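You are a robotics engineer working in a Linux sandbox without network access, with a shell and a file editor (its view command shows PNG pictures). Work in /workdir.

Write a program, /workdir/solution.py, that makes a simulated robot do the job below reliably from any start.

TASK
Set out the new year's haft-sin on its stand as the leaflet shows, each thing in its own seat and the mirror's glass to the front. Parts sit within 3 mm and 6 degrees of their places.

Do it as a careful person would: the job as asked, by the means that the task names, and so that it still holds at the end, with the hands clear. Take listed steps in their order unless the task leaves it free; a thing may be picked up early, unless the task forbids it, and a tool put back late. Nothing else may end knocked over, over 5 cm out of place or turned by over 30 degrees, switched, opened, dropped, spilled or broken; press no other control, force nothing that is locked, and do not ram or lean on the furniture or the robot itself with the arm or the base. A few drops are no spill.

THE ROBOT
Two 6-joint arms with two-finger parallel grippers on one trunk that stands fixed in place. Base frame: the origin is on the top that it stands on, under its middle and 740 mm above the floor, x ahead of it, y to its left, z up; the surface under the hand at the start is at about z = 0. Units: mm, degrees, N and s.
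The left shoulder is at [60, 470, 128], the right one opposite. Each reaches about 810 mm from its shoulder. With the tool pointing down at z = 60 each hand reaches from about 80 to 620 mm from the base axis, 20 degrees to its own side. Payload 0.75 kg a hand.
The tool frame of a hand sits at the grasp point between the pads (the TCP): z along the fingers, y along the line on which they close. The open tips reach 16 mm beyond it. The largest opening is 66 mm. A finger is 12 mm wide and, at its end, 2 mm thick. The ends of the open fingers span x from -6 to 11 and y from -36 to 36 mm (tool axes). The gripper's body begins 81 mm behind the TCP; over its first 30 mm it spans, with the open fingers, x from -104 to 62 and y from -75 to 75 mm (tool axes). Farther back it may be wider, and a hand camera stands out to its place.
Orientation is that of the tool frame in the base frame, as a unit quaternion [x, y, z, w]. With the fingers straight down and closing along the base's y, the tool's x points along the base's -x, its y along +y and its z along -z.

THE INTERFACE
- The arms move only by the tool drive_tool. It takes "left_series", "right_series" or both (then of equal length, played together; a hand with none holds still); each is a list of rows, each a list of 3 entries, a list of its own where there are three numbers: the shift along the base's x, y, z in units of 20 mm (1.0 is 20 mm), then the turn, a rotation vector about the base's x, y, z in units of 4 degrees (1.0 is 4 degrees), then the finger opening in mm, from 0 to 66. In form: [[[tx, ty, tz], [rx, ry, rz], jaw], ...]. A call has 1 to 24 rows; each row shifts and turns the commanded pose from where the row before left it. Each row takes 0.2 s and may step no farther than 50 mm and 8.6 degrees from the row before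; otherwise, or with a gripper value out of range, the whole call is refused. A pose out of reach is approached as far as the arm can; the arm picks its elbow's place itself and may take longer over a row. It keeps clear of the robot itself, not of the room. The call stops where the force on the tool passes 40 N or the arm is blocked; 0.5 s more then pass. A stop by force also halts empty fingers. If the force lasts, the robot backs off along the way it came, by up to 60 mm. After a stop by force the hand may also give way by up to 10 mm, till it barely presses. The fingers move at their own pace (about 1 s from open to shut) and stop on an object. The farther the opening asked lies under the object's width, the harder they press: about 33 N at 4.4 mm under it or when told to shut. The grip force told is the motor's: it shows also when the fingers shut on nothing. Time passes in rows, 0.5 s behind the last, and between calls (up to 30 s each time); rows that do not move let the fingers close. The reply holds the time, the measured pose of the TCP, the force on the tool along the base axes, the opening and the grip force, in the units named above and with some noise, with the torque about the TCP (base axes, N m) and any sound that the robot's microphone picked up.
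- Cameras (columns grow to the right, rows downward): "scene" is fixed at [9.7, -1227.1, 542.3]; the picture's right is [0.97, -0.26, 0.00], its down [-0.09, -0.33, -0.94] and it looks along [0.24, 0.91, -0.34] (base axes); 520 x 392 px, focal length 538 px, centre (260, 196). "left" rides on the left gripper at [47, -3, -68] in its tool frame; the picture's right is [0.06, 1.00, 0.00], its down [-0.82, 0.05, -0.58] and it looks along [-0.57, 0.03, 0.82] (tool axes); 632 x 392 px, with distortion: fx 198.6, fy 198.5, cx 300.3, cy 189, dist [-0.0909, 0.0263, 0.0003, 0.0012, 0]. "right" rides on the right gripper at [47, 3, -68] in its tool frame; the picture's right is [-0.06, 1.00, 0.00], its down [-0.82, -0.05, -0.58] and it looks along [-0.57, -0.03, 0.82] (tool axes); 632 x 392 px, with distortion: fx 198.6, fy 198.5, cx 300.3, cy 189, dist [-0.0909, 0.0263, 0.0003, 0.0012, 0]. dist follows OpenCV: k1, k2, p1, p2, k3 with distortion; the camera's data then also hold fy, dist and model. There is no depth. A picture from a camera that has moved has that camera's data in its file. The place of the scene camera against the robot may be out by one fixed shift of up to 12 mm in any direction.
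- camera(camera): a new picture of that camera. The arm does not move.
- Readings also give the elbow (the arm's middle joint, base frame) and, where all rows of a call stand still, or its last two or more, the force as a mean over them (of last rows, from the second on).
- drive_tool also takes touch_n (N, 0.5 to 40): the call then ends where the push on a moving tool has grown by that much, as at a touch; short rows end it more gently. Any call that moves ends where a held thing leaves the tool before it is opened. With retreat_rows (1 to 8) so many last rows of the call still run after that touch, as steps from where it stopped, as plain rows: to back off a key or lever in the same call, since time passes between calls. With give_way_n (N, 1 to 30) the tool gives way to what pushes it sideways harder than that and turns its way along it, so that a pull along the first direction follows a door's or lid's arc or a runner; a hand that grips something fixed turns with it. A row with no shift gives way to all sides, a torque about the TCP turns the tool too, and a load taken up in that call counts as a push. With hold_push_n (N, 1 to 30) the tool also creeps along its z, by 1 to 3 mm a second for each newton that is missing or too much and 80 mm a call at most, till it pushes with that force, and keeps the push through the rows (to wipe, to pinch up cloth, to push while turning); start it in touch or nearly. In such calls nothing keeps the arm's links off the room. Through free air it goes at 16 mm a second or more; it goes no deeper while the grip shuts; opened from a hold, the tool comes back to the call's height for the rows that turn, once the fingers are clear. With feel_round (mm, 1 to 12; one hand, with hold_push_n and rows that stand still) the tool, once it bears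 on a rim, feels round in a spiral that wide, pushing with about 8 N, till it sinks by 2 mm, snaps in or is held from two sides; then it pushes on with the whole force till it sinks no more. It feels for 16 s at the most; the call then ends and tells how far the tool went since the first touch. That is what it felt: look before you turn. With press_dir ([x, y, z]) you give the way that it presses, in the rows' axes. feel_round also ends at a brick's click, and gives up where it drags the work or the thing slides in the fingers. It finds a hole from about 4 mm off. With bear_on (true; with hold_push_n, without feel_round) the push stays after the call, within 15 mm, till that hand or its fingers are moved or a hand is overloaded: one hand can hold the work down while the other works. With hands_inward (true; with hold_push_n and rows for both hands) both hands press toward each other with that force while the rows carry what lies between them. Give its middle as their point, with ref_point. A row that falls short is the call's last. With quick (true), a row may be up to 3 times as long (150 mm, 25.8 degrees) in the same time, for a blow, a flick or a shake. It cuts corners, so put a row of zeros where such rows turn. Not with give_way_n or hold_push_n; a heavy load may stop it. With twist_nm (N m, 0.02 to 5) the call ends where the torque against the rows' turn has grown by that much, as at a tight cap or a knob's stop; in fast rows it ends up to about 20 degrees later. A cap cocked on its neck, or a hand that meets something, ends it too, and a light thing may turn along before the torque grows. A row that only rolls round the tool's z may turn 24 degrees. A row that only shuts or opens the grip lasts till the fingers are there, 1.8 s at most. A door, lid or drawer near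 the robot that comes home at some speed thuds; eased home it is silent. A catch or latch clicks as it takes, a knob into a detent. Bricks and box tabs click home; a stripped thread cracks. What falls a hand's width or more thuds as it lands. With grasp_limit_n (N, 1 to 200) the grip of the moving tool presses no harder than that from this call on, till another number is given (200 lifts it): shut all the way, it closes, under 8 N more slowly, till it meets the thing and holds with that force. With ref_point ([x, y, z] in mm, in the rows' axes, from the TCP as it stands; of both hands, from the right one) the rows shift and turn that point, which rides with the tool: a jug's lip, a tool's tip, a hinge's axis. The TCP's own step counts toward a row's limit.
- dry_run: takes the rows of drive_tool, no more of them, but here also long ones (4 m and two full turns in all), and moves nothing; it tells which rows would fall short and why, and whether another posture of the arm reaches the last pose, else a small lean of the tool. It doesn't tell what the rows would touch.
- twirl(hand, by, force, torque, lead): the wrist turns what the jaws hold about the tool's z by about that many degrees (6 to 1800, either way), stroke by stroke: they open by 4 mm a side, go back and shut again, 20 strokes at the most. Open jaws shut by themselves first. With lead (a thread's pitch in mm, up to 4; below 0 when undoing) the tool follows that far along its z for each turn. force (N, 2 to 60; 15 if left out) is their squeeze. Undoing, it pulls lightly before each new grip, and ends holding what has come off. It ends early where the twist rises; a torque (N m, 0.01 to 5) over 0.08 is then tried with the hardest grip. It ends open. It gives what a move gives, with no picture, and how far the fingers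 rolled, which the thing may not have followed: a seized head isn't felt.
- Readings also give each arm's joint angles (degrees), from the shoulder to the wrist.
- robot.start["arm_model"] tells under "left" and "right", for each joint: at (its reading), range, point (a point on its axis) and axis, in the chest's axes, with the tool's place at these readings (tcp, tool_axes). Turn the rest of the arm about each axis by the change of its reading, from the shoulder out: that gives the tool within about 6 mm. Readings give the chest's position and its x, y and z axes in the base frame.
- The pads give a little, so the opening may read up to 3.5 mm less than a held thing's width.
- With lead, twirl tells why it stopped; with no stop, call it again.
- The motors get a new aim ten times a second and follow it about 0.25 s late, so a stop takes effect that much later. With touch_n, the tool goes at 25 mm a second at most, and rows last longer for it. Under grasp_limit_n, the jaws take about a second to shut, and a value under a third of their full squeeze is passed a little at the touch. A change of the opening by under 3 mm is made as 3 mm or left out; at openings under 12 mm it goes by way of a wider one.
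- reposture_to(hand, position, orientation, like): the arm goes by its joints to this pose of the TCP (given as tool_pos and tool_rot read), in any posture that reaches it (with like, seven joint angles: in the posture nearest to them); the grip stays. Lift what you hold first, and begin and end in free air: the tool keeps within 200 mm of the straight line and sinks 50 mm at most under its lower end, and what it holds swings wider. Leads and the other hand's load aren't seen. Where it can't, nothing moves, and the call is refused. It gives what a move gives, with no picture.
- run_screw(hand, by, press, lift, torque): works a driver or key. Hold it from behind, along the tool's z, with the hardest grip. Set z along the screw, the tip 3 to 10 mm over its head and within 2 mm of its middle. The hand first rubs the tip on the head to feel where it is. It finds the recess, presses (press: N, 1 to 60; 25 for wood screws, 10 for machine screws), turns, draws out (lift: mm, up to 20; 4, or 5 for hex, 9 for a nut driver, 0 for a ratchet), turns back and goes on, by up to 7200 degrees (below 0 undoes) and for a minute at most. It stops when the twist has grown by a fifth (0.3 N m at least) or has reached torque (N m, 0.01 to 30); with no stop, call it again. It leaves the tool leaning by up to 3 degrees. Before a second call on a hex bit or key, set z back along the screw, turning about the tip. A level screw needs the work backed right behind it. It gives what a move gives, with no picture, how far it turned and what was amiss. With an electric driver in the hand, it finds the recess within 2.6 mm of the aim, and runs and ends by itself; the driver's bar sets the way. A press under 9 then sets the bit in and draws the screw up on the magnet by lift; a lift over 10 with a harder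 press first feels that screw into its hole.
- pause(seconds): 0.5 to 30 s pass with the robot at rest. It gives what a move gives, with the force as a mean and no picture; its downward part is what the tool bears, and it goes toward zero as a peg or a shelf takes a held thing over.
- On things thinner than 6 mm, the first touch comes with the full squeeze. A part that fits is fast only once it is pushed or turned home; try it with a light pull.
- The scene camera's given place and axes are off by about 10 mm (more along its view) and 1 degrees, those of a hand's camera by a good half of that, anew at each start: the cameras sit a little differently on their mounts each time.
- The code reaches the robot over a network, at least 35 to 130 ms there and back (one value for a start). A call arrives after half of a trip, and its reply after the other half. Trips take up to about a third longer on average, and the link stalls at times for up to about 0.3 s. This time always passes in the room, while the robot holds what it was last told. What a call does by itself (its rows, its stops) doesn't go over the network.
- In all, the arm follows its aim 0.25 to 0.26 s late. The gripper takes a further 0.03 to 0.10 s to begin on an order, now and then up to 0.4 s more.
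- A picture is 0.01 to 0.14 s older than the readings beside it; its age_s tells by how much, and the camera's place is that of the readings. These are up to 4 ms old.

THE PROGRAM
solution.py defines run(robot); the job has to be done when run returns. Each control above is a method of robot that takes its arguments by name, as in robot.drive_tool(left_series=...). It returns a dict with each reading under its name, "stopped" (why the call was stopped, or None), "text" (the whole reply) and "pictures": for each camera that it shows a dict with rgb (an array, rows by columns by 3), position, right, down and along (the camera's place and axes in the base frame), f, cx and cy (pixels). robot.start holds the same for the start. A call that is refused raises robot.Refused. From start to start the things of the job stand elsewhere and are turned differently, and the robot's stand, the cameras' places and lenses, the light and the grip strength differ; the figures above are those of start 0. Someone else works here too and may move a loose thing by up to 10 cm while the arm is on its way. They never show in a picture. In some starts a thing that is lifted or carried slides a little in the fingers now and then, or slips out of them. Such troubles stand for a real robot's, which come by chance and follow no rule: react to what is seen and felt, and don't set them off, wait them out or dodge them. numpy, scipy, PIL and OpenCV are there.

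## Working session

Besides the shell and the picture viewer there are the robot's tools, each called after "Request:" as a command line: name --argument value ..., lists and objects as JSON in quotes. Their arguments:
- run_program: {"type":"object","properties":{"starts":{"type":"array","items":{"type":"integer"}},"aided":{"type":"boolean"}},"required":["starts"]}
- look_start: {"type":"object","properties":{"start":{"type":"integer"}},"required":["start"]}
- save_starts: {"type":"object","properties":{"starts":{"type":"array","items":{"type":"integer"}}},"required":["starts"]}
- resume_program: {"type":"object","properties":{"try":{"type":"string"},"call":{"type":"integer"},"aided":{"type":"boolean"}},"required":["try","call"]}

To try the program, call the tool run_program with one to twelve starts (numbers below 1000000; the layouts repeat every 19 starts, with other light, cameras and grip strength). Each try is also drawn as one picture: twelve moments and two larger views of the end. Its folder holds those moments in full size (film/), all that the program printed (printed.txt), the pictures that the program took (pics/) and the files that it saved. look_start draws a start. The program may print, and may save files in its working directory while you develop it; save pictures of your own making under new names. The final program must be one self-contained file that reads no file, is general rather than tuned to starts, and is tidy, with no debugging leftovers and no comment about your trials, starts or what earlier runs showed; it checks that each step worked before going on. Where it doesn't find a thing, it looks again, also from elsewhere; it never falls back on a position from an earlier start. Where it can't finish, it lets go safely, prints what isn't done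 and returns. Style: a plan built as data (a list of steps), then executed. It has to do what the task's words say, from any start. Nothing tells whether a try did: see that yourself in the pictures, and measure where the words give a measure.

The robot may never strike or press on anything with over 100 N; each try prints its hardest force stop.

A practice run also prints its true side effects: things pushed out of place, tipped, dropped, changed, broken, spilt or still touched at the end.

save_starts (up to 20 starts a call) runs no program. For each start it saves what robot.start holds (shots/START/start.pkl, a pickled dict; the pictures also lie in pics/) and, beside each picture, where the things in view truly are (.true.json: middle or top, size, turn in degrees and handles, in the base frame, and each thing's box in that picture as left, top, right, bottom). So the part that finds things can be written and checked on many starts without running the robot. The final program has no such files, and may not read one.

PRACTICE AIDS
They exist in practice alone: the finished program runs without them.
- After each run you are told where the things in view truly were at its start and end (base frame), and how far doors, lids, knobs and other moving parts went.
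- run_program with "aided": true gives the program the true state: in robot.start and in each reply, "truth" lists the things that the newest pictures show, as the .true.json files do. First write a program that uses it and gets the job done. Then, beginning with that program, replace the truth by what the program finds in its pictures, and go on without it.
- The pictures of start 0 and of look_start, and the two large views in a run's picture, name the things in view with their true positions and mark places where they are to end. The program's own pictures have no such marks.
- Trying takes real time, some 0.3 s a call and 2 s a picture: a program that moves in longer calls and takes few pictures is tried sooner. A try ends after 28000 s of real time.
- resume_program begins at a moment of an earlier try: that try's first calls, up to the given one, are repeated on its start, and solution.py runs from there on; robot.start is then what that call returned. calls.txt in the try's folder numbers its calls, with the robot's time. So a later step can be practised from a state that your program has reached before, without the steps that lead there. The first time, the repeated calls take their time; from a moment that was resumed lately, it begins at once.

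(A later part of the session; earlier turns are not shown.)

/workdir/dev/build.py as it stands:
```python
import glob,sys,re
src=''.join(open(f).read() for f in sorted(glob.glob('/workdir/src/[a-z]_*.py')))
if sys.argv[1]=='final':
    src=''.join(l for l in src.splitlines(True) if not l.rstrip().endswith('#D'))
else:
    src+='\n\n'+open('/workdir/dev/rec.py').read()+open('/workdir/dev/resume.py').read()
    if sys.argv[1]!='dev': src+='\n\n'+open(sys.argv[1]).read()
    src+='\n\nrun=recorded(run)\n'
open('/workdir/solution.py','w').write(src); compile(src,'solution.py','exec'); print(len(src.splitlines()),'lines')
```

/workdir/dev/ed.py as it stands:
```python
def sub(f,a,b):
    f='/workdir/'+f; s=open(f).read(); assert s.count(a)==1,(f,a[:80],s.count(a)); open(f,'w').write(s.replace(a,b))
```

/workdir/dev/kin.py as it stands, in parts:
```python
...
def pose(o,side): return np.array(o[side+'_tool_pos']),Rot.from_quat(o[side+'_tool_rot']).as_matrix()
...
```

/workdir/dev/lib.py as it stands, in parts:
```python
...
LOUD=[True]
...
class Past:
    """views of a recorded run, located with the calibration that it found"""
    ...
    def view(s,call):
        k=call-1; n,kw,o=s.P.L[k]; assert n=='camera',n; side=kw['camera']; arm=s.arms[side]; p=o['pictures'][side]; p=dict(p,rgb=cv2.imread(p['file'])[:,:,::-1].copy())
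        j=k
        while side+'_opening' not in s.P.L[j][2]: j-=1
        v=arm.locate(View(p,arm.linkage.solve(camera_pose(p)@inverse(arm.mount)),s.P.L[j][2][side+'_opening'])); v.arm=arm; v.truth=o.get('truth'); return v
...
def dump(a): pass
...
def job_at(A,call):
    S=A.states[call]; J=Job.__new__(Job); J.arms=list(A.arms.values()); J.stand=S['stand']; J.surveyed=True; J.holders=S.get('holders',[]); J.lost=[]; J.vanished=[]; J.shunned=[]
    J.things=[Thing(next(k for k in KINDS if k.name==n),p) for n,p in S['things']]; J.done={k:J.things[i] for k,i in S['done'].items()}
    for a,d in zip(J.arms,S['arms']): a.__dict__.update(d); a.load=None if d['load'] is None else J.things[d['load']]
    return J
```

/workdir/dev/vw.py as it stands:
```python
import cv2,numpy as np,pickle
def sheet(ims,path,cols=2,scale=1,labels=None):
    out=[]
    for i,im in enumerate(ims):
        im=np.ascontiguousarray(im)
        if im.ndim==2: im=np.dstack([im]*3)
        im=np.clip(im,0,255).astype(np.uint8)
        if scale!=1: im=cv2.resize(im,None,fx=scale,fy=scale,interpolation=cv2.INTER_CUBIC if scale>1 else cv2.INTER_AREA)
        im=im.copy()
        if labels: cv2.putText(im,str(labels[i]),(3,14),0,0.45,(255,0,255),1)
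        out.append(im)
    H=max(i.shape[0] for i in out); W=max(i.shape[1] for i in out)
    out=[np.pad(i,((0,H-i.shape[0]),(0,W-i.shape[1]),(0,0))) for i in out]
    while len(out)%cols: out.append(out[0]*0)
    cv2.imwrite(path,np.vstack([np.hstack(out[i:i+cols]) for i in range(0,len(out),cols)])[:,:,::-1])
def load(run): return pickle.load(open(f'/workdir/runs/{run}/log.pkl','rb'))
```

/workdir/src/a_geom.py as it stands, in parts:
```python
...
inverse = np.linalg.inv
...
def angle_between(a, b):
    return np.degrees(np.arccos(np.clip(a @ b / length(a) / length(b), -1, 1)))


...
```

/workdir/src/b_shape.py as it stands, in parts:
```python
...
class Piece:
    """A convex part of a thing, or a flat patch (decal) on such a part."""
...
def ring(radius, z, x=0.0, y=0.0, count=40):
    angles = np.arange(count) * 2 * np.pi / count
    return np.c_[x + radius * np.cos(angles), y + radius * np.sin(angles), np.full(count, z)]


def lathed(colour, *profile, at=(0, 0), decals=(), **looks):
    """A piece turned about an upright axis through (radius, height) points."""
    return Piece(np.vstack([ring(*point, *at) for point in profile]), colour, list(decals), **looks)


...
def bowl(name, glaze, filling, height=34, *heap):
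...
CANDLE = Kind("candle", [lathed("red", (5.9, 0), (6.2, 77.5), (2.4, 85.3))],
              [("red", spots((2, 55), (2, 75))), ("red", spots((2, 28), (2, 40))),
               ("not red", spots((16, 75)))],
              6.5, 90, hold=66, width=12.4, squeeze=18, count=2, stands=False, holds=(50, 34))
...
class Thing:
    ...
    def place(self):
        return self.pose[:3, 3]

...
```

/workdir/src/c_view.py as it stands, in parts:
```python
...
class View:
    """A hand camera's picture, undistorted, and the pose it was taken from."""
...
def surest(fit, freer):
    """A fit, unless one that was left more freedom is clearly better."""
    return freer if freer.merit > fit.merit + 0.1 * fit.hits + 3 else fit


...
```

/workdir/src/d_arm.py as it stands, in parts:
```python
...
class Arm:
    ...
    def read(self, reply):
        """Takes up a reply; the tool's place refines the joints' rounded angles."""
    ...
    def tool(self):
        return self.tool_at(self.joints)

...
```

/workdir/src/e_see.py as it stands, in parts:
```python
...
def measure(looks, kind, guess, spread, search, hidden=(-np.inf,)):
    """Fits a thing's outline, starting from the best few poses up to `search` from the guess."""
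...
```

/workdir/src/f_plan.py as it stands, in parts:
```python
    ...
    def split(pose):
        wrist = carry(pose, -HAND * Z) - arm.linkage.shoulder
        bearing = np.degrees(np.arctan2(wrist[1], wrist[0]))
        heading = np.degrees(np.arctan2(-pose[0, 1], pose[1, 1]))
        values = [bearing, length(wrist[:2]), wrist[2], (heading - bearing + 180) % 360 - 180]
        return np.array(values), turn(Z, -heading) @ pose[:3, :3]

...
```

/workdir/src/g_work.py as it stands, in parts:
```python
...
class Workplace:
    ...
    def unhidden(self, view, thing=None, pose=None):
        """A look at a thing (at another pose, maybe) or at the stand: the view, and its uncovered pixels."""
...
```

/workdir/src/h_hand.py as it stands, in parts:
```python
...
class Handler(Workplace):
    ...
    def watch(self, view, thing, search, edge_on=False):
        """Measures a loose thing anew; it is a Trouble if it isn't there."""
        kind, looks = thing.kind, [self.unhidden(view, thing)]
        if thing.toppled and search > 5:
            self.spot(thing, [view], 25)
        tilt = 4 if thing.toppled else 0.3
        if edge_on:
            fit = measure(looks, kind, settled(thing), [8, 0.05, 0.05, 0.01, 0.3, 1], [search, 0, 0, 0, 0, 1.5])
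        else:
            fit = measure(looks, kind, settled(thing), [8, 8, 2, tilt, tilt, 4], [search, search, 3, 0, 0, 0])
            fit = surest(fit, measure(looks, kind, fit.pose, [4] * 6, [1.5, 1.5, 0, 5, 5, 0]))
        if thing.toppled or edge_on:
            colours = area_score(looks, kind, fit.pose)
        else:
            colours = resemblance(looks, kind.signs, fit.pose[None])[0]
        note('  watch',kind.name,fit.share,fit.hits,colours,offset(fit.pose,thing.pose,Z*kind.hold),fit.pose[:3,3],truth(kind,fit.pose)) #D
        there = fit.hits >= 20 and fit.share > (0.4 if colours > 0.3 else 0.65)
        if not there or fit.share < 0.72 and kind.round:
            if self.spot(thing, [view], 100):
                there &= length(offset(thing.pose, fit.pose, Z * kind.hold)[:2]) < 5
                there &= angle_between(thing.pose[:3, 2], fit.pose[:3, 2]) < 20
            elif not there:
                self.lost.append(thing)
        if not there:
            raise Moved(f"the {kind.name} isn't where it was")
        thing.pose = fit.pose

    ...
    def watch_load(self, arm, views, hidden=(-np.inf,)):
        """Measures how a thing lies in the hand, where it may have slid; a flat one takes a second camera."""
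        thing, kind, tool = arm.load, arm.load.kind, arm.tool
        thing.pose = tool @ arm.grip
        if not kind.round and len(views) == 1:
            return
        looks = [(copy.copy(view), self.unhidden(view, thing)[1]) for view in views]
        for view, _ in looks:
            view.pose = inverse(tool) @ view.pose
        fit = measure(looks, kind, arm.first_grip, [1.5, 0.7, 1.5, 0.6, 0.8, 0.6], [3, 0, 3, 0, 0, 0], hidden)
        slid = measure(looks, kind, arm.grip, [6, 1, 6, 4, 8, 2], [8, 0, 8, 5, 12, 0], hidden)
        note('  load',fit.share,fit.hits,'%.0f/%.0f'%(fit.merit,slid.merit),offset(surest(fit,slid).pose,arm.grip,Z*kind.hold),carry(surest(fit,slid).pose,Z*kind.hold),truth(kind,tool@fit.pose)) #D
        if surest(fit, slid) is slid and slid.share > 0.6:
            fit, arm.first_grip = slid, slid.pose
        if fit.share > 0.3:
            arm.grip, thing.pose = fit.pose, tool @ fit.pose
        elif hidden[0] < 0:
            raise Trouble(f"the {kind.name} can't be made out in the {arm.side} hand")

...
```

View /workdir/v/a.png

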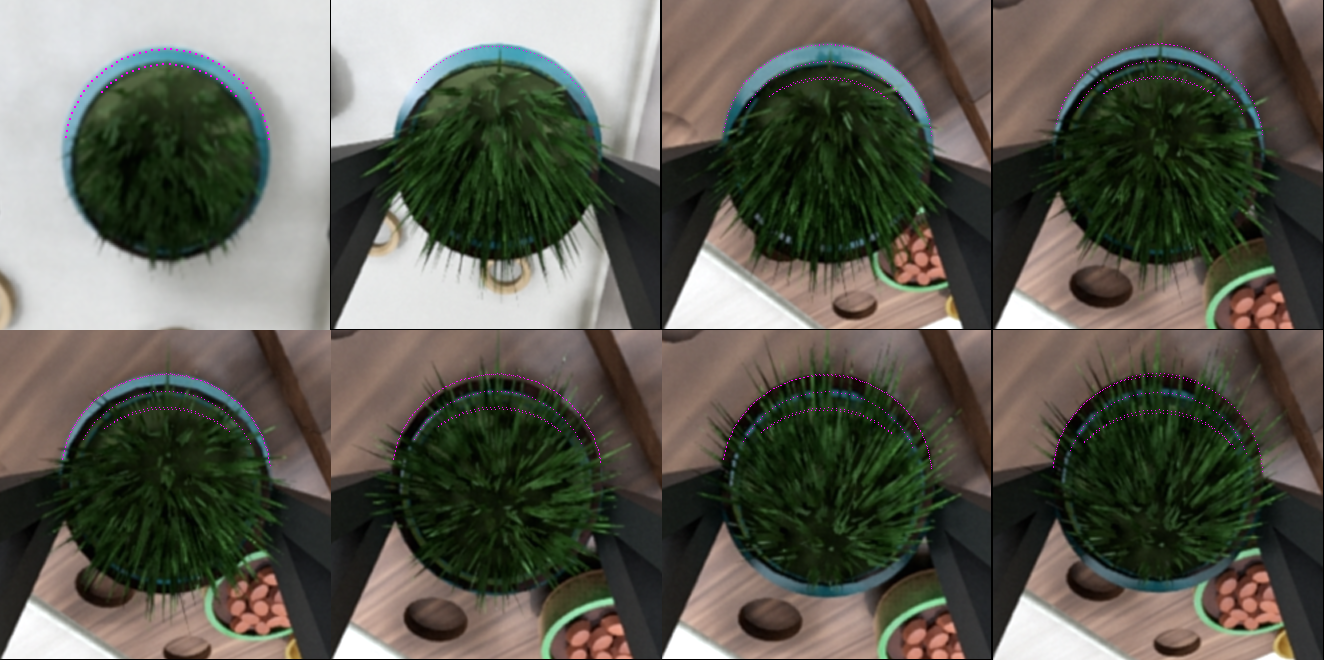

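```bash
cd /workdir/dev; cat > t_tilt.py <<'EOF'
import re,glob,collections,sys
import numpy as np
bad=collections.defaultdict(list); n=collections.Counter(); adopt=collections.defaultdict(list)
for f in sorted(glob.glob('/workdir/runs/0[345]*/dbg.txt')):
    run=f.split('/')[3]; name=None; tt=None; first=False
    if run[:3] in ('045','046','047','048','049','050','051'): continue
    for l in open(f):
        m=re.search(r'choose ([a-z ]+?) (left|right) ',l)
        if m: name=m[1]; first=True
        m=re.search(r'^(\d+)/\d+ +load (\S+) (\d+) (\d+)/(\d+) \[([^\]]*)\].* t(\d+)$',l)
        if m:
            tt=int(m[7]); off=np.array(m[6].split(),float)
            if int(m[5])>int(m[4])+.1*int(m[3])+3 and np.linalg.norm(off[3:])>2.5: adopt[name].append((run[:3]+run[9:],int(m[1]),m[2],m[4]+'/'+m[5],off[3:].round().tolist(),tt))
        m=re.search(r'^(\d+)/\d+ +aim .* tilt (\S+)',l)
        if m and tt is not None and first:
            n[name]+=1; first=False
            if abs(tt-float(m[2]))>3: bad[name].append((run[:3]+'_'+run[9:],int(m[1]),tt,float(m[2])))
for k in n: print(k,n[k],len(bad[k]),bad[k][:8])
print()
for k in adopt:
    print(k,len(adopt[k]))
    if k=='sprout bowl':
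        for a in adopt[k]: print('    ',a)
EOF
python t_tilt.py | cut -c1-330
```

```text
candlestick 153 0 []
candle 118 1 [('030_17', 239, 7, 0.57)]
mirror 58 0 []
oleaster bowl 69 6 [('031_24', 317, 87, 0.14), ('031_35', 359, 88, 0.64), ('031_36', 319, 65, 0.75), ('034_42', 364, 4, 0.3), ('034_44', 697, 102, 6.93), ('034_47', 282, 88, 0.72)]
sprout bowl 67 6 [('031_24', 377, 0, 3.09), ('031_36', 415, 84, 0.16), ('031_36', 440, 4, 0.85), ('032_39', 286, 6, 0.4), ('053_124', 289, 7, 0.27), ('053_124', 367, 35, 0.29)]
pudding bowl 75 3 [('031_37', 425, 92, 0.26), ('036_61', 357, 55, 0.15), ('036_61', 417, 93, 0.35)]
blue egg 111 6 [('034_40', 115, 90, 0.4), ('034_40', 435, 93, 0.26), ('043_110', 428, 93, 0.55), ('043_110', 452, 93, 0.24), ('043_110', 489, 92, 0.14), ('053_120', 353, 92, 0.42)]
yellow bowl 58 0 []
red egg 58 0 []
purple bowl 56 2 [('042_104', 457, 5, 0.46), ('052_123', 487, 4, 0.09)]
coin bowl 66 0 []
sumac bowl 55 0 []
garlic 61 0 []
apple 73 3 [('036_59', 1143, 73, 0.45), ('036_65', 691, 69, 0.42), ('044_115', 574, 91, 0.36)]

candle 6
oleaster bowl 17
sprout bowl 11
     ('03124', 377, '0.97', '120/139', [1.0, 3.0, 0.0], 0)
     ('03239', 283, '0.97', '100/157', [0.0, 6.0, -1.0], 0)
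     ('0401002', 298, '0.47', '70/122', [1.0, -13.0, 1.0], 13)
     ('052118', 285, '0.96', '126/146', [-0.0, 4.0, -0.0], 1)
     ('053124', 285, '1.00', '95/161', [1.0, 7.0, -1.0], 0)
     ('053124', 365, '0.46', '37/74', [7.0, 9.0, 1.0], 34)
     ('053124', 367, '0.68', '35/69', [4.0, 11.0, 0.0], 35)
     ('053124', 369, '0.44', '37/66', [5.0, 4.0, 0.0], 35)
     ('053124', 372, '0.60', '61/97', [0.0, 10.0, 0.0], 25)
     ('053124', 375, '0.61', '58/89', [2.0, 6.0, 0.0], 28)
     ('053124', 377, '0.48', '50/86', [2.0, 4.0, -0.0], 27)
pudding bowl 2
candlestick 4
blue egg 9
red egg 2
apple 7
sumac bowl 3
mirror 5
garlic 1
```

```bash
cd /workdir/dev; cat > t_spr.py <<'EOF'
from lib import *
import dataclasses,sys
LOUD[0]=False
cases=[]
for f in sorted(glob.glob('/workdir/runs/0[345]*/dbg.txt')):
    run=f.split('/')[3]; name=None; k=0
    if run[:3] in ('045','046','047','048','049','050','051') or run<'031': continue
    L=[]
    for l in open(f):
        m=re.search(r'choose ([a-z ]+?) (left|right) ',l)
        if m: name=m[1]; k=0
        m=re.search(r'^(\d+)/\d+ +load .* t(\d+)$',l)
        if m and name=='sprout bowl':
            k+=1
            if k<=2 or run in('053_start124','040_start1002','032_start39'): L.append((int(m[1]),int(m[2]),k))
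    if not L: continue
    try: A=Past(run)
    except Exception as e: continue
    for c,t,k in L:
        try:
            J=job_at(A,c); v=A.view(c); arm=v.arm
        except Exception as e: continue
        if not arm.load: continue
        th=arm.load; th.pose=arm.tool@arm.grip; free=J.unhidden(v,th)[1]; w=copy.copy(v); w.pose=inverse(arm.tool)@v.pose
        # keep a small copy
        cases.append((run,c,t,k,(arm.tool,arm.grip.copy(),arm.first_grip.copy()),w,free))
for c in cases: c[5].tones=c[5].tones.astype(np.float16)
pickle.dump([(a,b,c,d,e,f.__dict__,g) for a,b,c,d,e,f,g in cases],open('/tmp/spr.pkl','wb')); print(len(cases))
EOF
python t_spr.py; ls -la /tmp/spr.pkl
```

```text
174
-rw-r--r-- 1 agent agent 1002754653 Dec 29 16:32 /tmp/spr.pkl
```

```bash
cd /workdir/dev; cat > t_spr2.py <<'EOF'
from lib import *
import dataclasses,sys
LOUD[0]=False
C=pickle.load(open('/tmp/spr.pkl','rb'))
def variant(*prof):
    return bowl("sprout bowl", "teal", "grass", 62,
                   lathed("pink", (22.5, 42), (22.5, 45.4), decals=[Piece(ring(22.5, 45.4), "grass", dark=True)]),
                   lathed("grass", *prof, floor=np.inf))
V={'old':variant((21,45.4),(23,60)),'19':variant((21,45.4),(19,56)),'16':variant((20,45.4),(15,56))}
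for run,c,t,k,(tool,grip,first),d,free in C:
    v=View.__new__(View); v.__dict__.update(d); v.tones=v.tones.astype(np.float32); looks=[(v,free)]; out=[]; flag=False
    for name,kind in V.items():
        fit = measure(looks, kind, first, [1.5, 0.7, 1.5, 0.6, 0.8, 0.6], [3, 0, 3, 0, 0, 0])
        slid = measure(looks, kind, grip, [6, 1, 6, 4, 8, 2], [8, 0, 8, 5, 12, 0])
        ad=surest(fit,slid) is slid and slid.share>.6; ti=lambda f:angle_between((tool@f.pose)[:3,2],Z)
        out.append('%s %.2f %3d %3.0f/%3.0f %.2f t%2.0f/%2.0f%s'%(name,fit.share,fit.hits,fit.merit,slid.merit,slid.share,ti(fit),ti(slid),'*' if ad else ' ')); flag|=ad or t>3
    if flag or len(sys.argv)>1: print(run[:3],run[9:],c,k,'T%d'%t,' | '.join(out),flush=True)
EOF
timeout 560 python t_spr2.py
```

```text
Traceback (most recent call last):
  File "/workdir/dev/t_spr2.py", line 4, in <module>
    C=pickle.load(open('/tmp/spr.pkl','rb'))
TypeError: Player.__getattr__.<locals>.call() takes 0 positional arguments but 1 was given
```

```bash
cd /workdir/dev; sed -i 's/(a,b,c,d,e,f.__dict__,g)/(a,b,c,d,e,{k:x for k,x in f.__dict__.items() if k not in ("arm","truth")},g)/' t_spr.py; python t_spr.py; ls -la /tmp/spr.pkl; timeout 500 python t_spr2.py
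```

```text
174
-rw-r--r-- 1 agent agent 702574491 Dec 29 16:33 /tmp/spr.pkl
031 24 373 1 T0 old 1.00 137 121/141 0.85 t 0/ 2* | 19 0.75 238 175/168 0.92 t 0/10  | 16 0.63 244 178/205 0.77 t 1/11 
031 24 377 2 T0 old 0.97 135 120/146 0.78 t 0/ 4* | 19 0.73 233 166/165 0.78 t 1/ 7  | 16 0.61 231 168/199 0.71 t 1/ 9*
031 36 412 1 T81 old 0.66  73  56/ 65 0.86 t79/89  | 19 0.66  73  56/ 65 0.86 t79/89  | 16 0.66  73  56/ 65 0.86 t79/89 
031 36 415 2 T84 old 0.67  74  52/ 51 0.67 t82/88  | 19 0.67  74  52/ 51 0.67 t82/88  | 16 0.67  74  52/ 51 0.67 t82/88 
031 36 436 1 T101 old 0.62 106  73/ 76 0.58 t98/104  | 19 0.62 106  73/ 76 0.58 t98/104  | 16 0.62 106  73/ 76 0.58 t98/104 
031 36 440 2 T4 old 0.66 112  55/ 57 0.66 t 1/ 1  | 19 0.66 112  55/ 57 0.66 t 1/ 1  | 16 0.66 112  55/ 57 0.66 t 1/ 1 
032 39 283 1 T0 old 0.96 109 104/157 0.81 t 0/ 6* | 19 0.72 207 167/185 0.87 t 0/ 6  | 16 0.69 268 196/230 0.81 t 0/ 6*
032 39 286 2 T6 old 0.84 181 151/132 0.94 t 0/ 3  | 19 0.43 132  92/185 0.83 t 0/11* | 16 0.45 167 105/223 0.87 t 0/11*
032 39 291 3 T6 old 0.82 175 150/131 0.95 t 1/ 4  | 19 0.43 128  94/181 0.90 t 1/12* | 16 0.46 171 111/226 0.84 t 1/12*
032 39 294 4 T7 old 0.79 173 154/146 0.94 t 0/ 3  | 19 0.48 145 123/181 0.94 t 1/12* | 16 0.44 156 114/217 0.83 t 0/12*
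034 41 409 1 T0 old 0.95 167 145/149 0.80 t 0/ 2  | 19 0.70 188 158/173 0.78 t 1/ 2  | 16 0.61 200 158/201 0.80 t 0/ 4*
034 44 354 1 T0 old 0.77 167 126/126 0.79 t 0/ 1  | 19 0.73 180 127/151 0.74 t 0/10* | 16 0.65 182 129/151 0.62 t 0/ 8*
036 59 380 2 T1 old 0.74 178 126/136 0.75 t 0/ 0  | 19 0.68 169 119/136 0.76 t 0/ 0  | 16 0.53 144 100/139 0.69 t 1/ 0*
036 59 860 1 T0 old 0.61 143 108/135 0.74 t 0/ 1* | 19 0.59 141 105/132 0.73 t 0/ 1* | 16 0.47 129  92/150 0.68 t 1/ 9*
036 59 863 2 T1 old 0.79 188 140/143 0.70 t 0/ 1  | 19 0.78 188 140/152 0.70 t 0/12  | 16 0.69 188 130/161 0.72 t 0/ 8*
036 60 310 2 T1 old 0.82 153 115/120 0.82 t 1/ 2  | 19 0.70 192 134/137 0.92 t 1/12  | 16 0.68 221 137/169 0.76 t 1/ 6*
036 63 266 1 T0 old 0.90 175 146/145 0.77 t 0/ 1  | 19 0.83 232 178/165 0.74 t 1/ 5  | 16 0.70 239 180/211 0.86 t 1/ 3*
036 65 404 2 T0 old 0.71 180 132/125 0.68 t 0/ 8  | 19 0.72 182 130/127 0.66 t 0/ 8  | 16 0.58 169 114/142 0.66 t 0/ 8*
036 66 295 1 T0 old 0.81 182 133/141 0.78 t 1/ 2  | 19 0.73 195 141/152 0.74 t 1/ 3  | 16 0.64 195 140/165 0.70 t 1/ 3*
036 66 298 2 T1 old 0.76 176 127/138 0.76 t 1/ 1  | 19 0.70 186 133/146 0.67 t 1/ 1  | 16 0.66 200 139/173 0.70 t 0/ 8*
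040 1002 298 5 T13 old 0.51 132  71/128 0.79 t 1/13* | 19 0.50 137  75/128 0.74 t 1/13* | 16 0.49 141  78/119 0.59 t 1/11 
040 1008 273 1 T1 old 0.83 175 134/143 0.88 t 2/ 3  | 19 0.72 169 131/150 0.79 t 1/ 3  | 16 0.60 172 131/175 0.83 t 1/ 4*
040 1008 276 2 T1 old 0.73 152 101/119 0.79 t 1/ 1  | 19 0.66 155 102/122 0.77 t 1/ 1* | 16 0.64 178 116/135 0.77 t 0/ 2 
040 1024 341 2 T1 old 0.70 171 112/127 0.78 t 0/ 1  | 19 0.65 164 106/128 0.78 t 1/ 1* | 16 0.68 178 110/129 0.74 t 1/ 1 
040 1033 274 1 T101 old 0.98 112  51/ 63 0.66 t100/104  | 19 0.78 200  93/104 0.84 t100/89  | 16 0.68 249 128/129 0.68 t100/99 
040 1033 279 2 T1 old 1.00 117  84/ 89 0.75 t 0/ 4  | 19 0.64 161 108/135 0.88 t 0/11* | 16 0.70 248 151/161 0.73 t 0/11 
040 1034 300 1 T0 old 0.67 171 127/135 0.67 t 0/ 9  | 19 0.58 153 125/142 0.65 t 0/ 9  | 16 0.52 155 121/147 0.61 t 0/11*
040 1034 303 2 T1 old 0.43 103  55/133 0.70 t 0/ 1* | 19 0.42 109  58/119 0.56 t 0/ 3  | 16 0.40 118  63/129 0.57 t 0/ 3 
042 101 263 1 T0 old 0.84 185 139/149 0.93 t 1/ 2  | 19 0.77 195 146/162 0.85 t 1/ 2  | 16 0.75 226 160/189 0.86 t 1/ 3*
042 101 266 2 T2 old 0.62 135  97/131 0.89 t 1/ 1* | 19 0.52 136  97/126 0.70 t 1/ 2* | 16 0.46 151  99/142 0.71 t 1/ 3*
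042 103 298 1 T0 old 0.71 177 135/146 0.72 t 0/ 2  | 19 0.66 178 136/145 0.67 t 0/ 3  | 16 0.59 183 127/167 0.72 t 0/ 7*
042 103 302 2 T1 old 0.72 184 132/139 0.91 t 1/ 8  | 19 0.71 191 135/150 0.66 t 1/11  | 16 0.66 199 122/180 0.75 t 0/ 9*
042 105 289 2 T2 old 0.89 163 121/117 1.00 t 0/ 2  | 19 0.75 189 136/154 0.79 t 0/ 4  | 16 0.54 158 113/173 0.73 t 1/ 4*
044 113 274 2 T4 old 0.72 177 117/120 0.72 t 2/ 2  | 19 0.68 176 120/119 0.69 t 2/ 2  | 16 0.69 185 122/123 0.69 t 1/ 2 
044 115 261 1 T1 old 0.81 161 129/138 0.95 t 0/ 3  | 19 0.77 171 132/148 0.86 t 0/ 3  | 16 0.74 205 151/178 0.75 t 1/ 7*
044 115 264 2 T1 old 0.85 165 111/116 0.93 t 1/ 2  | 19 0.79 175 114/117 0.72 t 1/16  | 16 0.65 180 117/142 0.67 t 1/12*
044 117 301 1 T0 old 0.91 182 149/151 0.94 t 1/ 1  | 19 0.81 217 163/168 0.81 t 1/ 4  | 16 0.69 227 166/193 0.77 t 1/ 7*
052 118 282 1 T0 old 0.95 146 118/131 0.69 t 0/ 6  | 19 0.68 208 149/149 0.72 t 0/ 8  | 16 0.60 221 155/197 0.74 t 0/ 7*
052 118 285 2 T1 old 0.97 148 126/147 0.77 t 0/ 4* | 19 0.67 204 153/161 0.85 t 0/ 9  | 16 0.64 228 161/201 0.81 t 0/ 9*
052 119 254 1 T0 old 1.00 146 130/131 1.00 t 0/ 4  | 19 0.77 210 166/171 0.94 t 0/11  | 16 0.71 240 171/201 0.74 t 0/ 4*
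052 122 329 2 T2 old 0.56 123  92/135 0.80 t 1/ 3* | 19 0.49 129  87/143 0.72 t 1/ 4* | 16 0.46 145  84/152 0.68 t 1/ 4*
052 123 354 1 T0 old 0.71 161 129/133 0.72 t 1/ 2  | 19 0.68 169 131/140 0.69 t 1/ 2  | 16 0.61 177 131/164 0.73 t 0/ 7*
052 123 357 2 T1 old 0.77 177 122/127 0.71 t 2/ 2  | 19 0.72 179 123/134 0.74 t 2/ 6  | 16 0.66 190 126/169 0.70 t 2/ 7*
053 124 285 1 T0 old 1.00 102  95/162 0.78 t 0/ 7* | 19 0.67 216 171/185 0.84 t 2/ 6  | 16 0.68 279 197/232 0.81 t 2/ 6*
053 124 289 2 T7 old 0.54 159 133/171 0.79 t 2/ 0* | 19 0.42 141  97/206 0.85 t 1/11* | 16 0.38 145  97/237 0.78 t 1/12*
053 124 293 3 T8 old 0.46 124  94/129 0.95 t 1/ 6* | 19 0.42 140 101/203 0.88 t 1/12* | 16 0.43 167 111/250 0.82 t 1/12*
053 124 296 4 T15 old 0.38 114  97/ 99 1.00 t 1/ 3  | 19 0.37 124  96/117 0.56 t 0/ 8  | 16 0.37 145 102/129 0.46 t 0/ 7 
053 124 299 5 T15 old 0.43 119  93/133 0.59 t 1/ 3  | 19 0.36 123  93/135 0.49 t 1/ 8  | 16 0.34 131  97/ 93 0.33 t 1/ 2 
053 124 303 6 T16 old 0.33  90  77/140 0.60 t 1/ 1  | 19 0.33 110  84/129 0.55 t 1/12  | 16 0.33 127  90/135 0.43 t 2/12 
053 124 310 7 T15 old 0.31  92  70/123 0.48 t 2/ 2  | 19 0.33 109  77/ 95 0.44 t 1/13  | 16 0.34 131  89/112 0.38 t 2/15 
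053 124 315 8 T24 old 0.64 174  73/ 75 0.69 t 1/ 3  | 19 0.63 207  82/ 75 0.61 t 0/10  | 16 0.57 217  89/ 96 0.59 t 1/13 
053 124 318 9 T24 old 0.69 180  74/ 72 0.60 t 1/ 5  | 19 0.63 208  85/ 96 0.71 t 1/13  | 16 0.56 212  89/109 0.62 t 1/10 
053 124 321 10 T25 old 0.68 177  73/ 68 0.55 t 1/ 2  | 19 0.61 200  83/ 91 0.64 t 1/12  | 16 0.56 213  88/100 0.56 t 1/10 
053 124 326 11 T33 old 0.59 160  55/ 51 0.67 t 1/ 3  | 19 0.52 173  61/ 83 0.61 t 1/10* | 16 0.48 180  69/108 0.53 t 2/ 9 
053 124 329 12 T33 old 0.47 129  49/ 23 0.44 t 2/ 3  | 19 0.42 136  51/ 71 0.50 t 2/10  | 16 0.40 148  62/101 0.53 t 2/ 9 
053 124 337 13 T34 old 0.56 151  52/ 52 0.59 t 1/ 2  | 19 0.52 171  61/ 70 0.49 t 1/ 2  | 16 0.52 195  72/ 73 0.38 t 1/ 9 
053 124 342 14 T35 old 0.53 139  49/ 48 0.60 t 2/ 4  | 19 0.39 130  49/ 78 0.59 t 2/12  | 16 0.34 132  53/ 83 0.43 t 2/11 
053 124 348 15 T31 old 0.57 153  53/ 52 0.55 t 1/ 1  | 19 0.50 166  61/ 79 0.56 t 1/11  | 16 0.41 151  64/102 0.55 t 1/ 8 
053 124 365 1 T34 old 0.44  66  33/ 69 0.50 t11/ 5  | 19 0.39 122  66/ 69 0.41 t11/10  | 16 0.39 150  80/105 0.40 t10/10 
053 124 367 2 T35 old 0.50  74  36/ 76 0.51 t 0/10  | 19 0.44 138  69/ 81 0.43 t 0/11  | 16 0.42 165  87/103 0.43 t 0/ 7 
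053 124 369 3 T35 old 0.56  83  39/ 79 0.55 t 1/ 8  | 19 0.49 154  73/ 86 0.42 t 1/ 8  | 16 0.50 190  93/107 0.43 t 1/ 6 
053 124 372 4 T25 old 0.64  89  57/ 98 0.64 t 1/ 5* | 19 0.46 148  96/106 0.50 t 1/ 7  | 16 0.45 175 105/ 99 0.42 t 1/11 
053 124 375 5 T28 old 0.72  99  57/ 89 0.57 t 1/ 7  | 19 0.54 176  98/110 0.61 t 1/ 5  | 16 0.52 199 109/125 0.56 t 1/ 4 
053 124 377 6 T27 old 0.63  87  53/ 89 0.54 t 2/ 8  | 19 0.45 144  88/101 0.51 t 2/ 5  | 16 0.43 168  96/118 0.55 t 2/ 5 
053 124 379 7 T30 old 0.37  95  54/ 77 0.46 t 1/ 5  | 19 0.38 120  69/100 0.52 t 1/ 9  | 16 0.45 166  86/112 0.48 t 1/13 
053 124 384 8 T30 old 0.47 117  66/ 82 0.51 t 1/ 1  | 19 0.37 119  67/105 0.56 t 1/11  | 16 0.43 161  95/107 0.50 t 2/ 7 
053 124 387 9 T30 old 0.58 143  87/ 93 0.56 t 2/ 4  | 19 0.54 177  99/ 99 0.55 t 2/ 8  | 16 0.44 167  98/ 85 0.42 t 1/ 7 
053 124 390 10 T30 old 0.53 134  84/ 90 0.50 t 2/ 4  | 19 0.50 163  94/103 0.53 t 2/ 9  | 16 0.44 166  94/ 92 0.40 t 2/ 7 
053 124 394 11 T30 old 0.53 134  83/ 83 0.46 t 2/ 6  | 19 0.46 150  90/105 0.52 t 2/ 9  | 16 0.44 165  94/ 98 0.40 t 1/12 
053 124 397 12 T32 old 0.50 121  73/ 82 0.50 t 2/ 5  | 19 0.42 135  82/104 0.56 t 2/ 9  | 16 0.41 154  90/120 0.54 t 2/ 9 
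053 124 400 13 T35 old 0.43 113  58/ 75 0.44 t 1/ 7  | 19 0.41 139  66/ 86 0.47 t 1/12  | 16 0.36 133  64/ 96 0.47 t 1/ 7 
053 124 402 14 T35 old 0.41 103  58/ 80 0.53 t 1/ 5  | 19 0.40 128  66/ 81 0.45 t 1/ 5  | 16 0.37 137  71/ 79 0.43 t 1/11 
053 124 405 15 T32 old 0.55 132  73/ 81 0.48 t 0/ 4  | 19 0.47 156  87/102 0.51 t 1/ 5  | 16 0.35 138  67/ 85 0.43 t 0/ 4 
053 124 412 16 T33 old 0.53 134  74/ 81 0.50 t 1/ 1  | 19 0.41 138  79/102 0.56 t 0/ 5  | 16 0.43 163  91/115 0.56 t 0/ 5 
053 124 414 17 T33 old 0.49 131  81/ 74 0.53 t 1/ 7  | 19 0.52 176  94/ 98 0.51 t 2/ 8  | 16 0.46 174  99/102 0.51 t 2/ 4 
053 124 417 18 T32 old 0.59 143  81/ 86 0.58 t 0/ 3  | 19 0.54 179  94/ 98 0.51 t 0/ 4  | 16 0.47 178 100/107 0.52 t 1/ 8 
053 124 431 1 T101 old 0.25 118  93/111 0.39 t104/101  | 19 0.33 115  92/ 93 0.40 t104/101  | 16 0.32 115  92/ 95 0.41 t104/101 
053 124 453 1 T0 old 0.68 200 136/134 0.69 t 1/ 1  | 19 0.62 195 124/135 0.69 t 1/ 1  | 16 0.51 167 111/140 0.67 t 1/ 1*
053 124 456 2 T1 old 0.79 230 154/156 0.81 t 0/ 0  | 19 0.76 232 156/158 0.79 t 0/ 0  | 16 0.64 202 128/159 0.76 t 1/ 0*
```

```bash
cd /workdir/dev; rm /tmp/spr.pkl; cat > t_tilt2.py <<'EOF'
import re,glob
import numpy as np
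for f in sorted(glob.glob('/workdir/runs/0[345]*/dbg.txt')):
    run=f.split('/')[3]; name=None; prev=None
    for l in open(f):
        m=re.search(r'choose ([a-z ]+?) (left|right) ',l)
        if m: name=m[1]; prev=None
        m=re.search(r'^(\d+)/\d+ +load (\S+) (\d+) (\d+)/(\d+) \[([^\]]*)\].* T (\S+) t(\d+)$',l)
        if m:
            off=np.array(m[6].split(),float)
            if int(m[5])>int(m[4])+.1*int(m[3])+3 and float(m[2])>=.8 and (np.linalg.norm(off[3:])>2 or np.linalg.norm(off[:3])>2): print(run,m[1],name,m[2],m[4]+'/'+m[5],off.round(1),'truth',prev,'->',m[7],m[8])
            prev=(m[7],m[8])
EOF
python t_tilt2.py | cut -c1-200
```

```text
031_start24 377 sprout bowl 0.97 120/139 [ 0.3 -0.   0.4  0.5  2.9  0.1] truth ('371,568,38', '0') -> 333,114,48 0
032_start39 283 sprout bowl 0.97 100/157 [ 0.3  0.3  0.8  0.2  5.6 -1. ] truth None -> 243,340,44 0
040_start1008 168 candle 0.81 31/41 [-1.  -0.2 -1.8 -1.9  2.1  0.3] truth ('411,232,106', '1') -> 408,228,85 2
043_start106 187 candle 0.83 46/60 [ 1.4 -0.2  2.8  1.7 -1.2 -0.4] truth ('413,129,100', '2') -> 423,129,94 3
043_start107 164 candle 0.80 69/80 [ 7.6  0.   5.7  0.1 -3.1 -0. ] truth None -> 509,-64,44 0
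043_start108 262 mirror 0.95 169/194 [-0.4  0.2 -0.2 -2.2  2.5  0.2] truth ('413,11,47', '1') -> 414,11,27 2
052_start118 285 sprout bowl 0.96 126/146 [ 0.4  0.   0.3 -0.   4.  -0.5] truth ('176,111,38', '0') -> 332,60,47 1
053_start124 285 sprout bowl 1.00 95/161 [ 1.1  0.2  1.2  0.8  7.1 -0.6] truth None -> 379,420,43 0
053_start126 183 candle 0.84 66/78 [6.6 0.  8.7 0.1 0.8 0.1] truth ('509,-65,42', '2') -> 415,133,109 2
```

```bash
cd /workdir/dev; cat > t_down.py <<'EOF'
import re,glob,collections
import numpy as np
cnt=collections.Counter()
for f in sorted(glob.glob('/workdir/runs/0[345]*/dbg.txt')):
    run=f.split('/')[3]
    if run<'034': continue
    for blk in re.split(r'\n(?=\d+/\d+ choose)',open(f).read())[1:]:
        name=re.search(r'choose ([a-z ]+?) (left|right) ',blk)[1]
        if 'direct True' not in blk.split('\n')[0]: continue
        blk=blk.split('STEP')[0]
        D=[(float(a),np.array(b.split(),float)) for a,b in re.findall(r' down (\S+) seen \[([^\]]*)\]',blk)]
        if not D: continue
        tr=re.findall(r'TROUBLE (.*)',blk); res=tr[0][-18:] if tr else 'ok'
        cnt[len(D),res]+=1
        if len(D)>1 or np.hypot(*D[-1][1][:2])>3.3 or D[-1][1][2]>2.6: print(run,name,res,*['%.1f(%.1f,%.1f)'%(h,np.hypot(*s[:2]),s[2]) for h,s in D])
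print(cnt)
EOF
python t_down.py | cut -c1-170 | tail -70
```

```text
034_start42 oleaster bowl ok 3.1(1.2,2.8)
034_start46 garlic ok -0.6(1.8,-0.3) 0.8(0.8,0.9)
036_start59 apple ok 0.3(1.7,0.3) 1.8(0.8,1.4)
036_start61 blue egg ok 3.8(2.0,3.5) 3.0(1.4,3.8) 1.7(0.2,1.6)
036_start65 apple ok 0.9(3.3,3.0) 1.0(1.1,0.5)
040_start1002 sprout bowl ok 1.6(1.8,2.9)
040_start1008 candle ok -0.6(5.1,1.2) 0.2(0.7,0.0)
040_start1008 garlic ok -1.4(2.1,-1.6) 0.8(0.7,1.1)
040_start1019 garlic ok 0.9(2.1,0.7) 0.1(1.1,0.1)
040_start1024 candle ok -1.1(4.2,-2.6)
040_start1024 yellow bowl ok 2.2(4.8,3.1)
040_start1024 sumac bowl ok 1.5(4.3,3.2)
040_start1024 apple  doesn't sit right 1.7(3.0,-0.3) 2.6(4.4,1.5) 1.2(0.6,-0.8)
040_start1024 apple  doesn't sit right 3.2(2.2,0.5) 0.9(2.0,0.9) 0.9(0.7,0.8)
040_start1024 apple t go into its seat 2.1(1.8,0.2) 0.6(4.7,1.9) 0.5(4.4,2.0) 0.8(4.7,2.5) 5.5(3.6,5.5) 5.4(4.4,5.4) 5.4(3.1,5.5) 5.8(5.2,5.5)
040_start1024 apple  doesn't sit right 2.5(1.9,2.6) 0.1(0.4,-0.1)
040_start1024 apple ok 1.3(2.7,0.5) 1.0(2.3,0.5) 0.3(0.2,0.7)
040_start1033 sumac bowl ok 2.3(0.9,3.1)
042_start100 blue egg ok 1.9(1.3,2.9)
042_start101 apple ok 2.3(0.8,2.6)
043_start106 candle ok 14.0(9.5,11.2) 1.1(2.3,0.8)
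043_start107 sprout bowl ok -0.1(1.0,2.9)
043_start107 sumac bowl ok 7.2(8.1,10.2) 1.3(0.6,2.2)
043_start111 garlic ok 1.1(1.6,0.9) -0.3(1.2,0.2)
044_start112 garlic ok 0.8(2.6,1.1) -0.6(1.4,-0.9)
044_start113 sprout bowl ok 3.5(1.1,3.4)
044_start116 garlic ok 0.9(2.0,0.8) -2.3(1.9,-1.5) -0.8(1.2,-0.8)
044_start117 garlic ok 0.3(1.8,0.4) -0.9(1.9,-0.8) -1.3(0.5,-1.2)
050_start113 apple t go into its seat 8.2(7.4,7.8) 7.7(4.4,7.4) 6.9(3.2,6.5) 5.7(1.3,4.9) -0.5(0.7,-0.5)
052_start118 blue egg ok 5.4(1.2,5.1) 4.1(0.5,4.0) 2.5(1.3,2.7)
052_start118 garlic ok 0.3(1.7,0.4) 1.2(0.3,1.1)
052_start120 mirror t go into its seat 13.5(1.4,14.2) 12.9(3.5,13.9) 13.6(3.2,15.1) 13.7(3.2,14.4) 13.9(2.6,13.9) 13.0(4.9,13.0) 11.6(5.1,11.6) 10.8(4.3,10.8)
052_start120 mirror ok 11.7(6.5,13.2) 13.4(7.1,15.7) 13.2(4.4,14.3) 0.5(1.6,0.3)
052_start123 mirror ok 12.0(2.1,14.2) 12.9(0.5,15.1) 12.6(5.7,13.9) -0.1(0.4,0.0)
052_start123 apple ok 0.4(1.9,0.4) 0.4(0.6,0.1)
053_start120 candle ok 11.7(11.4,11.4) 0.9(1.1,0.1)
053_start124 sprout bowl  doesn't sit right 1.3(6.7,0.5) 0.6(6.6,0.2) 1.2(8.9,1.0) 2.9(4.5,3.5)
053_start124 sprout bowl t go into its seat 6.6(5.0,7.0) 3.7(6.5,4.2) 4.6(7.6,4.5) 4.4(5.8,4.3) 3.0(2.8,3.3)
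053_start126 candle ok 12.9(19.6,11.8) -0.1(1.3,0.1)
053_start128 candlestick ok 1.7(4.7,1.2)
Counter({(1, 'ok'): 747, (2, 'ok'): 14, (1, " doesn't sit right"): 7, (3, 'ok'): 5, (3, " doesn't sit right"): 2, (8, 't go into its seat'): 2, (5, 't go into its seat'):
```

```bash
cd /workdir/dev; python - <<'EOF'
from ed import sub
sub('src/h_hand.py','''                there &= angle_between(thing.pose[:3, 2], fit.pose[:3, 2]) < 20
''','''                there &= angle_between(thing.pose[:3, 2], fit.pose[:3, 2]) < 20
                spotted = measure(looks, kind, thing.pose, [1] * 6, [0] * 6)
                fit = spotted if spotted.share > fit.share + 0.15 else fit
''')
sub('src/h_hand.py','''        if surest(fit, slid) is slid and slid.share > 0.6:
''','''        if fit.share < 0.93 and surest(fit, slid) is slid and slid.share > 0.6:
''')
EOF
cat > t_w.py <<'EOF'
from lib import *
A=Past('053_start125')
for c in (169,171,181,183):
    J=job_at(A,c); v=A.view(c); th=min((t for t in J.things if t.kind is CANDLE),key=lambda t:abs(t.place[1]+70))
    print(c,th.place); J.watch(v,th,10 if c in(169,181) else 3); print('  ->',th.place,th.pose[:3,2])
EOF
python t_w.py | cut -c1-170
```

```text
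169 [511.4  -71.68  23.49]
  watch candle 0.61 51 0.53 [-1.54  1.62  1.25  0.    0.26  0.21] [509.56 -70.06  24.74] 
  hunt candle 117 1.00 60 118.97 [511.16 -70.1   49.33] [ 0. -0.  1.] 
  -> [510.48 -70.05   4.54] [ 0.01 -0.    1.  ]
171 [509.4  -70.29  24.78]
  watch candle 0.68 73 0.48 [-0.31  0.07  0.56  0.05  0.01 -0.18] [509.07 -70.16  25.34] 
  hunt candle 158 0.96 81 164.05 [510.84 -70.25  49.81] [0. 0. 1.] 
  hunt candle 158 0.98 82 164.05 [511.01 -70.27  49.71] [0. 0. 1.] 
  -> [510.22 -70.21   4.93] [ 0.01 -0.    1.  ]
181 [508.43 -70.13  24.02]
  watch candle 0.65 44 0.49 [ 1.47 -1.26  0.44  0.02 -0.07  0.07] [509.99 -71.37  24.46] 
  hunt candle 97 1.00 49 101.83 [510.93 -72.35  52.86] [-0.   -0.01  1.  ] 
  hunt candle 95 1.00 49 102.23 [511.53 -73.05  51.75] [-0.   -0.01  1.  ] 
  -> [510.83 -71.73   8.1 ] [-0.   -0.01  1.  ]
183 [509.76 -70.56  22.97]
  watch candle 0.64 58 0.56 [ 0.62 -0.96  0.02  0.04 -0.02 -0.02] [510.4  -71.47  22.99] 
  hunt candle 138 0.97 69 150.58 [511.32 -72.61  52.68] [ 0.   -0.01  1.  ] 
  hunt candle 141 0.97 69 149.78 [511.15 -72.35  52.94] [-0.   -0.01  1.  ] 
  -> [510.86 -71.66   8.23] [ 0.   -0.01  1.  ]
```

```bash
cd /workdir; python dev/build.py dev; cp -r src old/src_054
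```

```text
2207 lines
```

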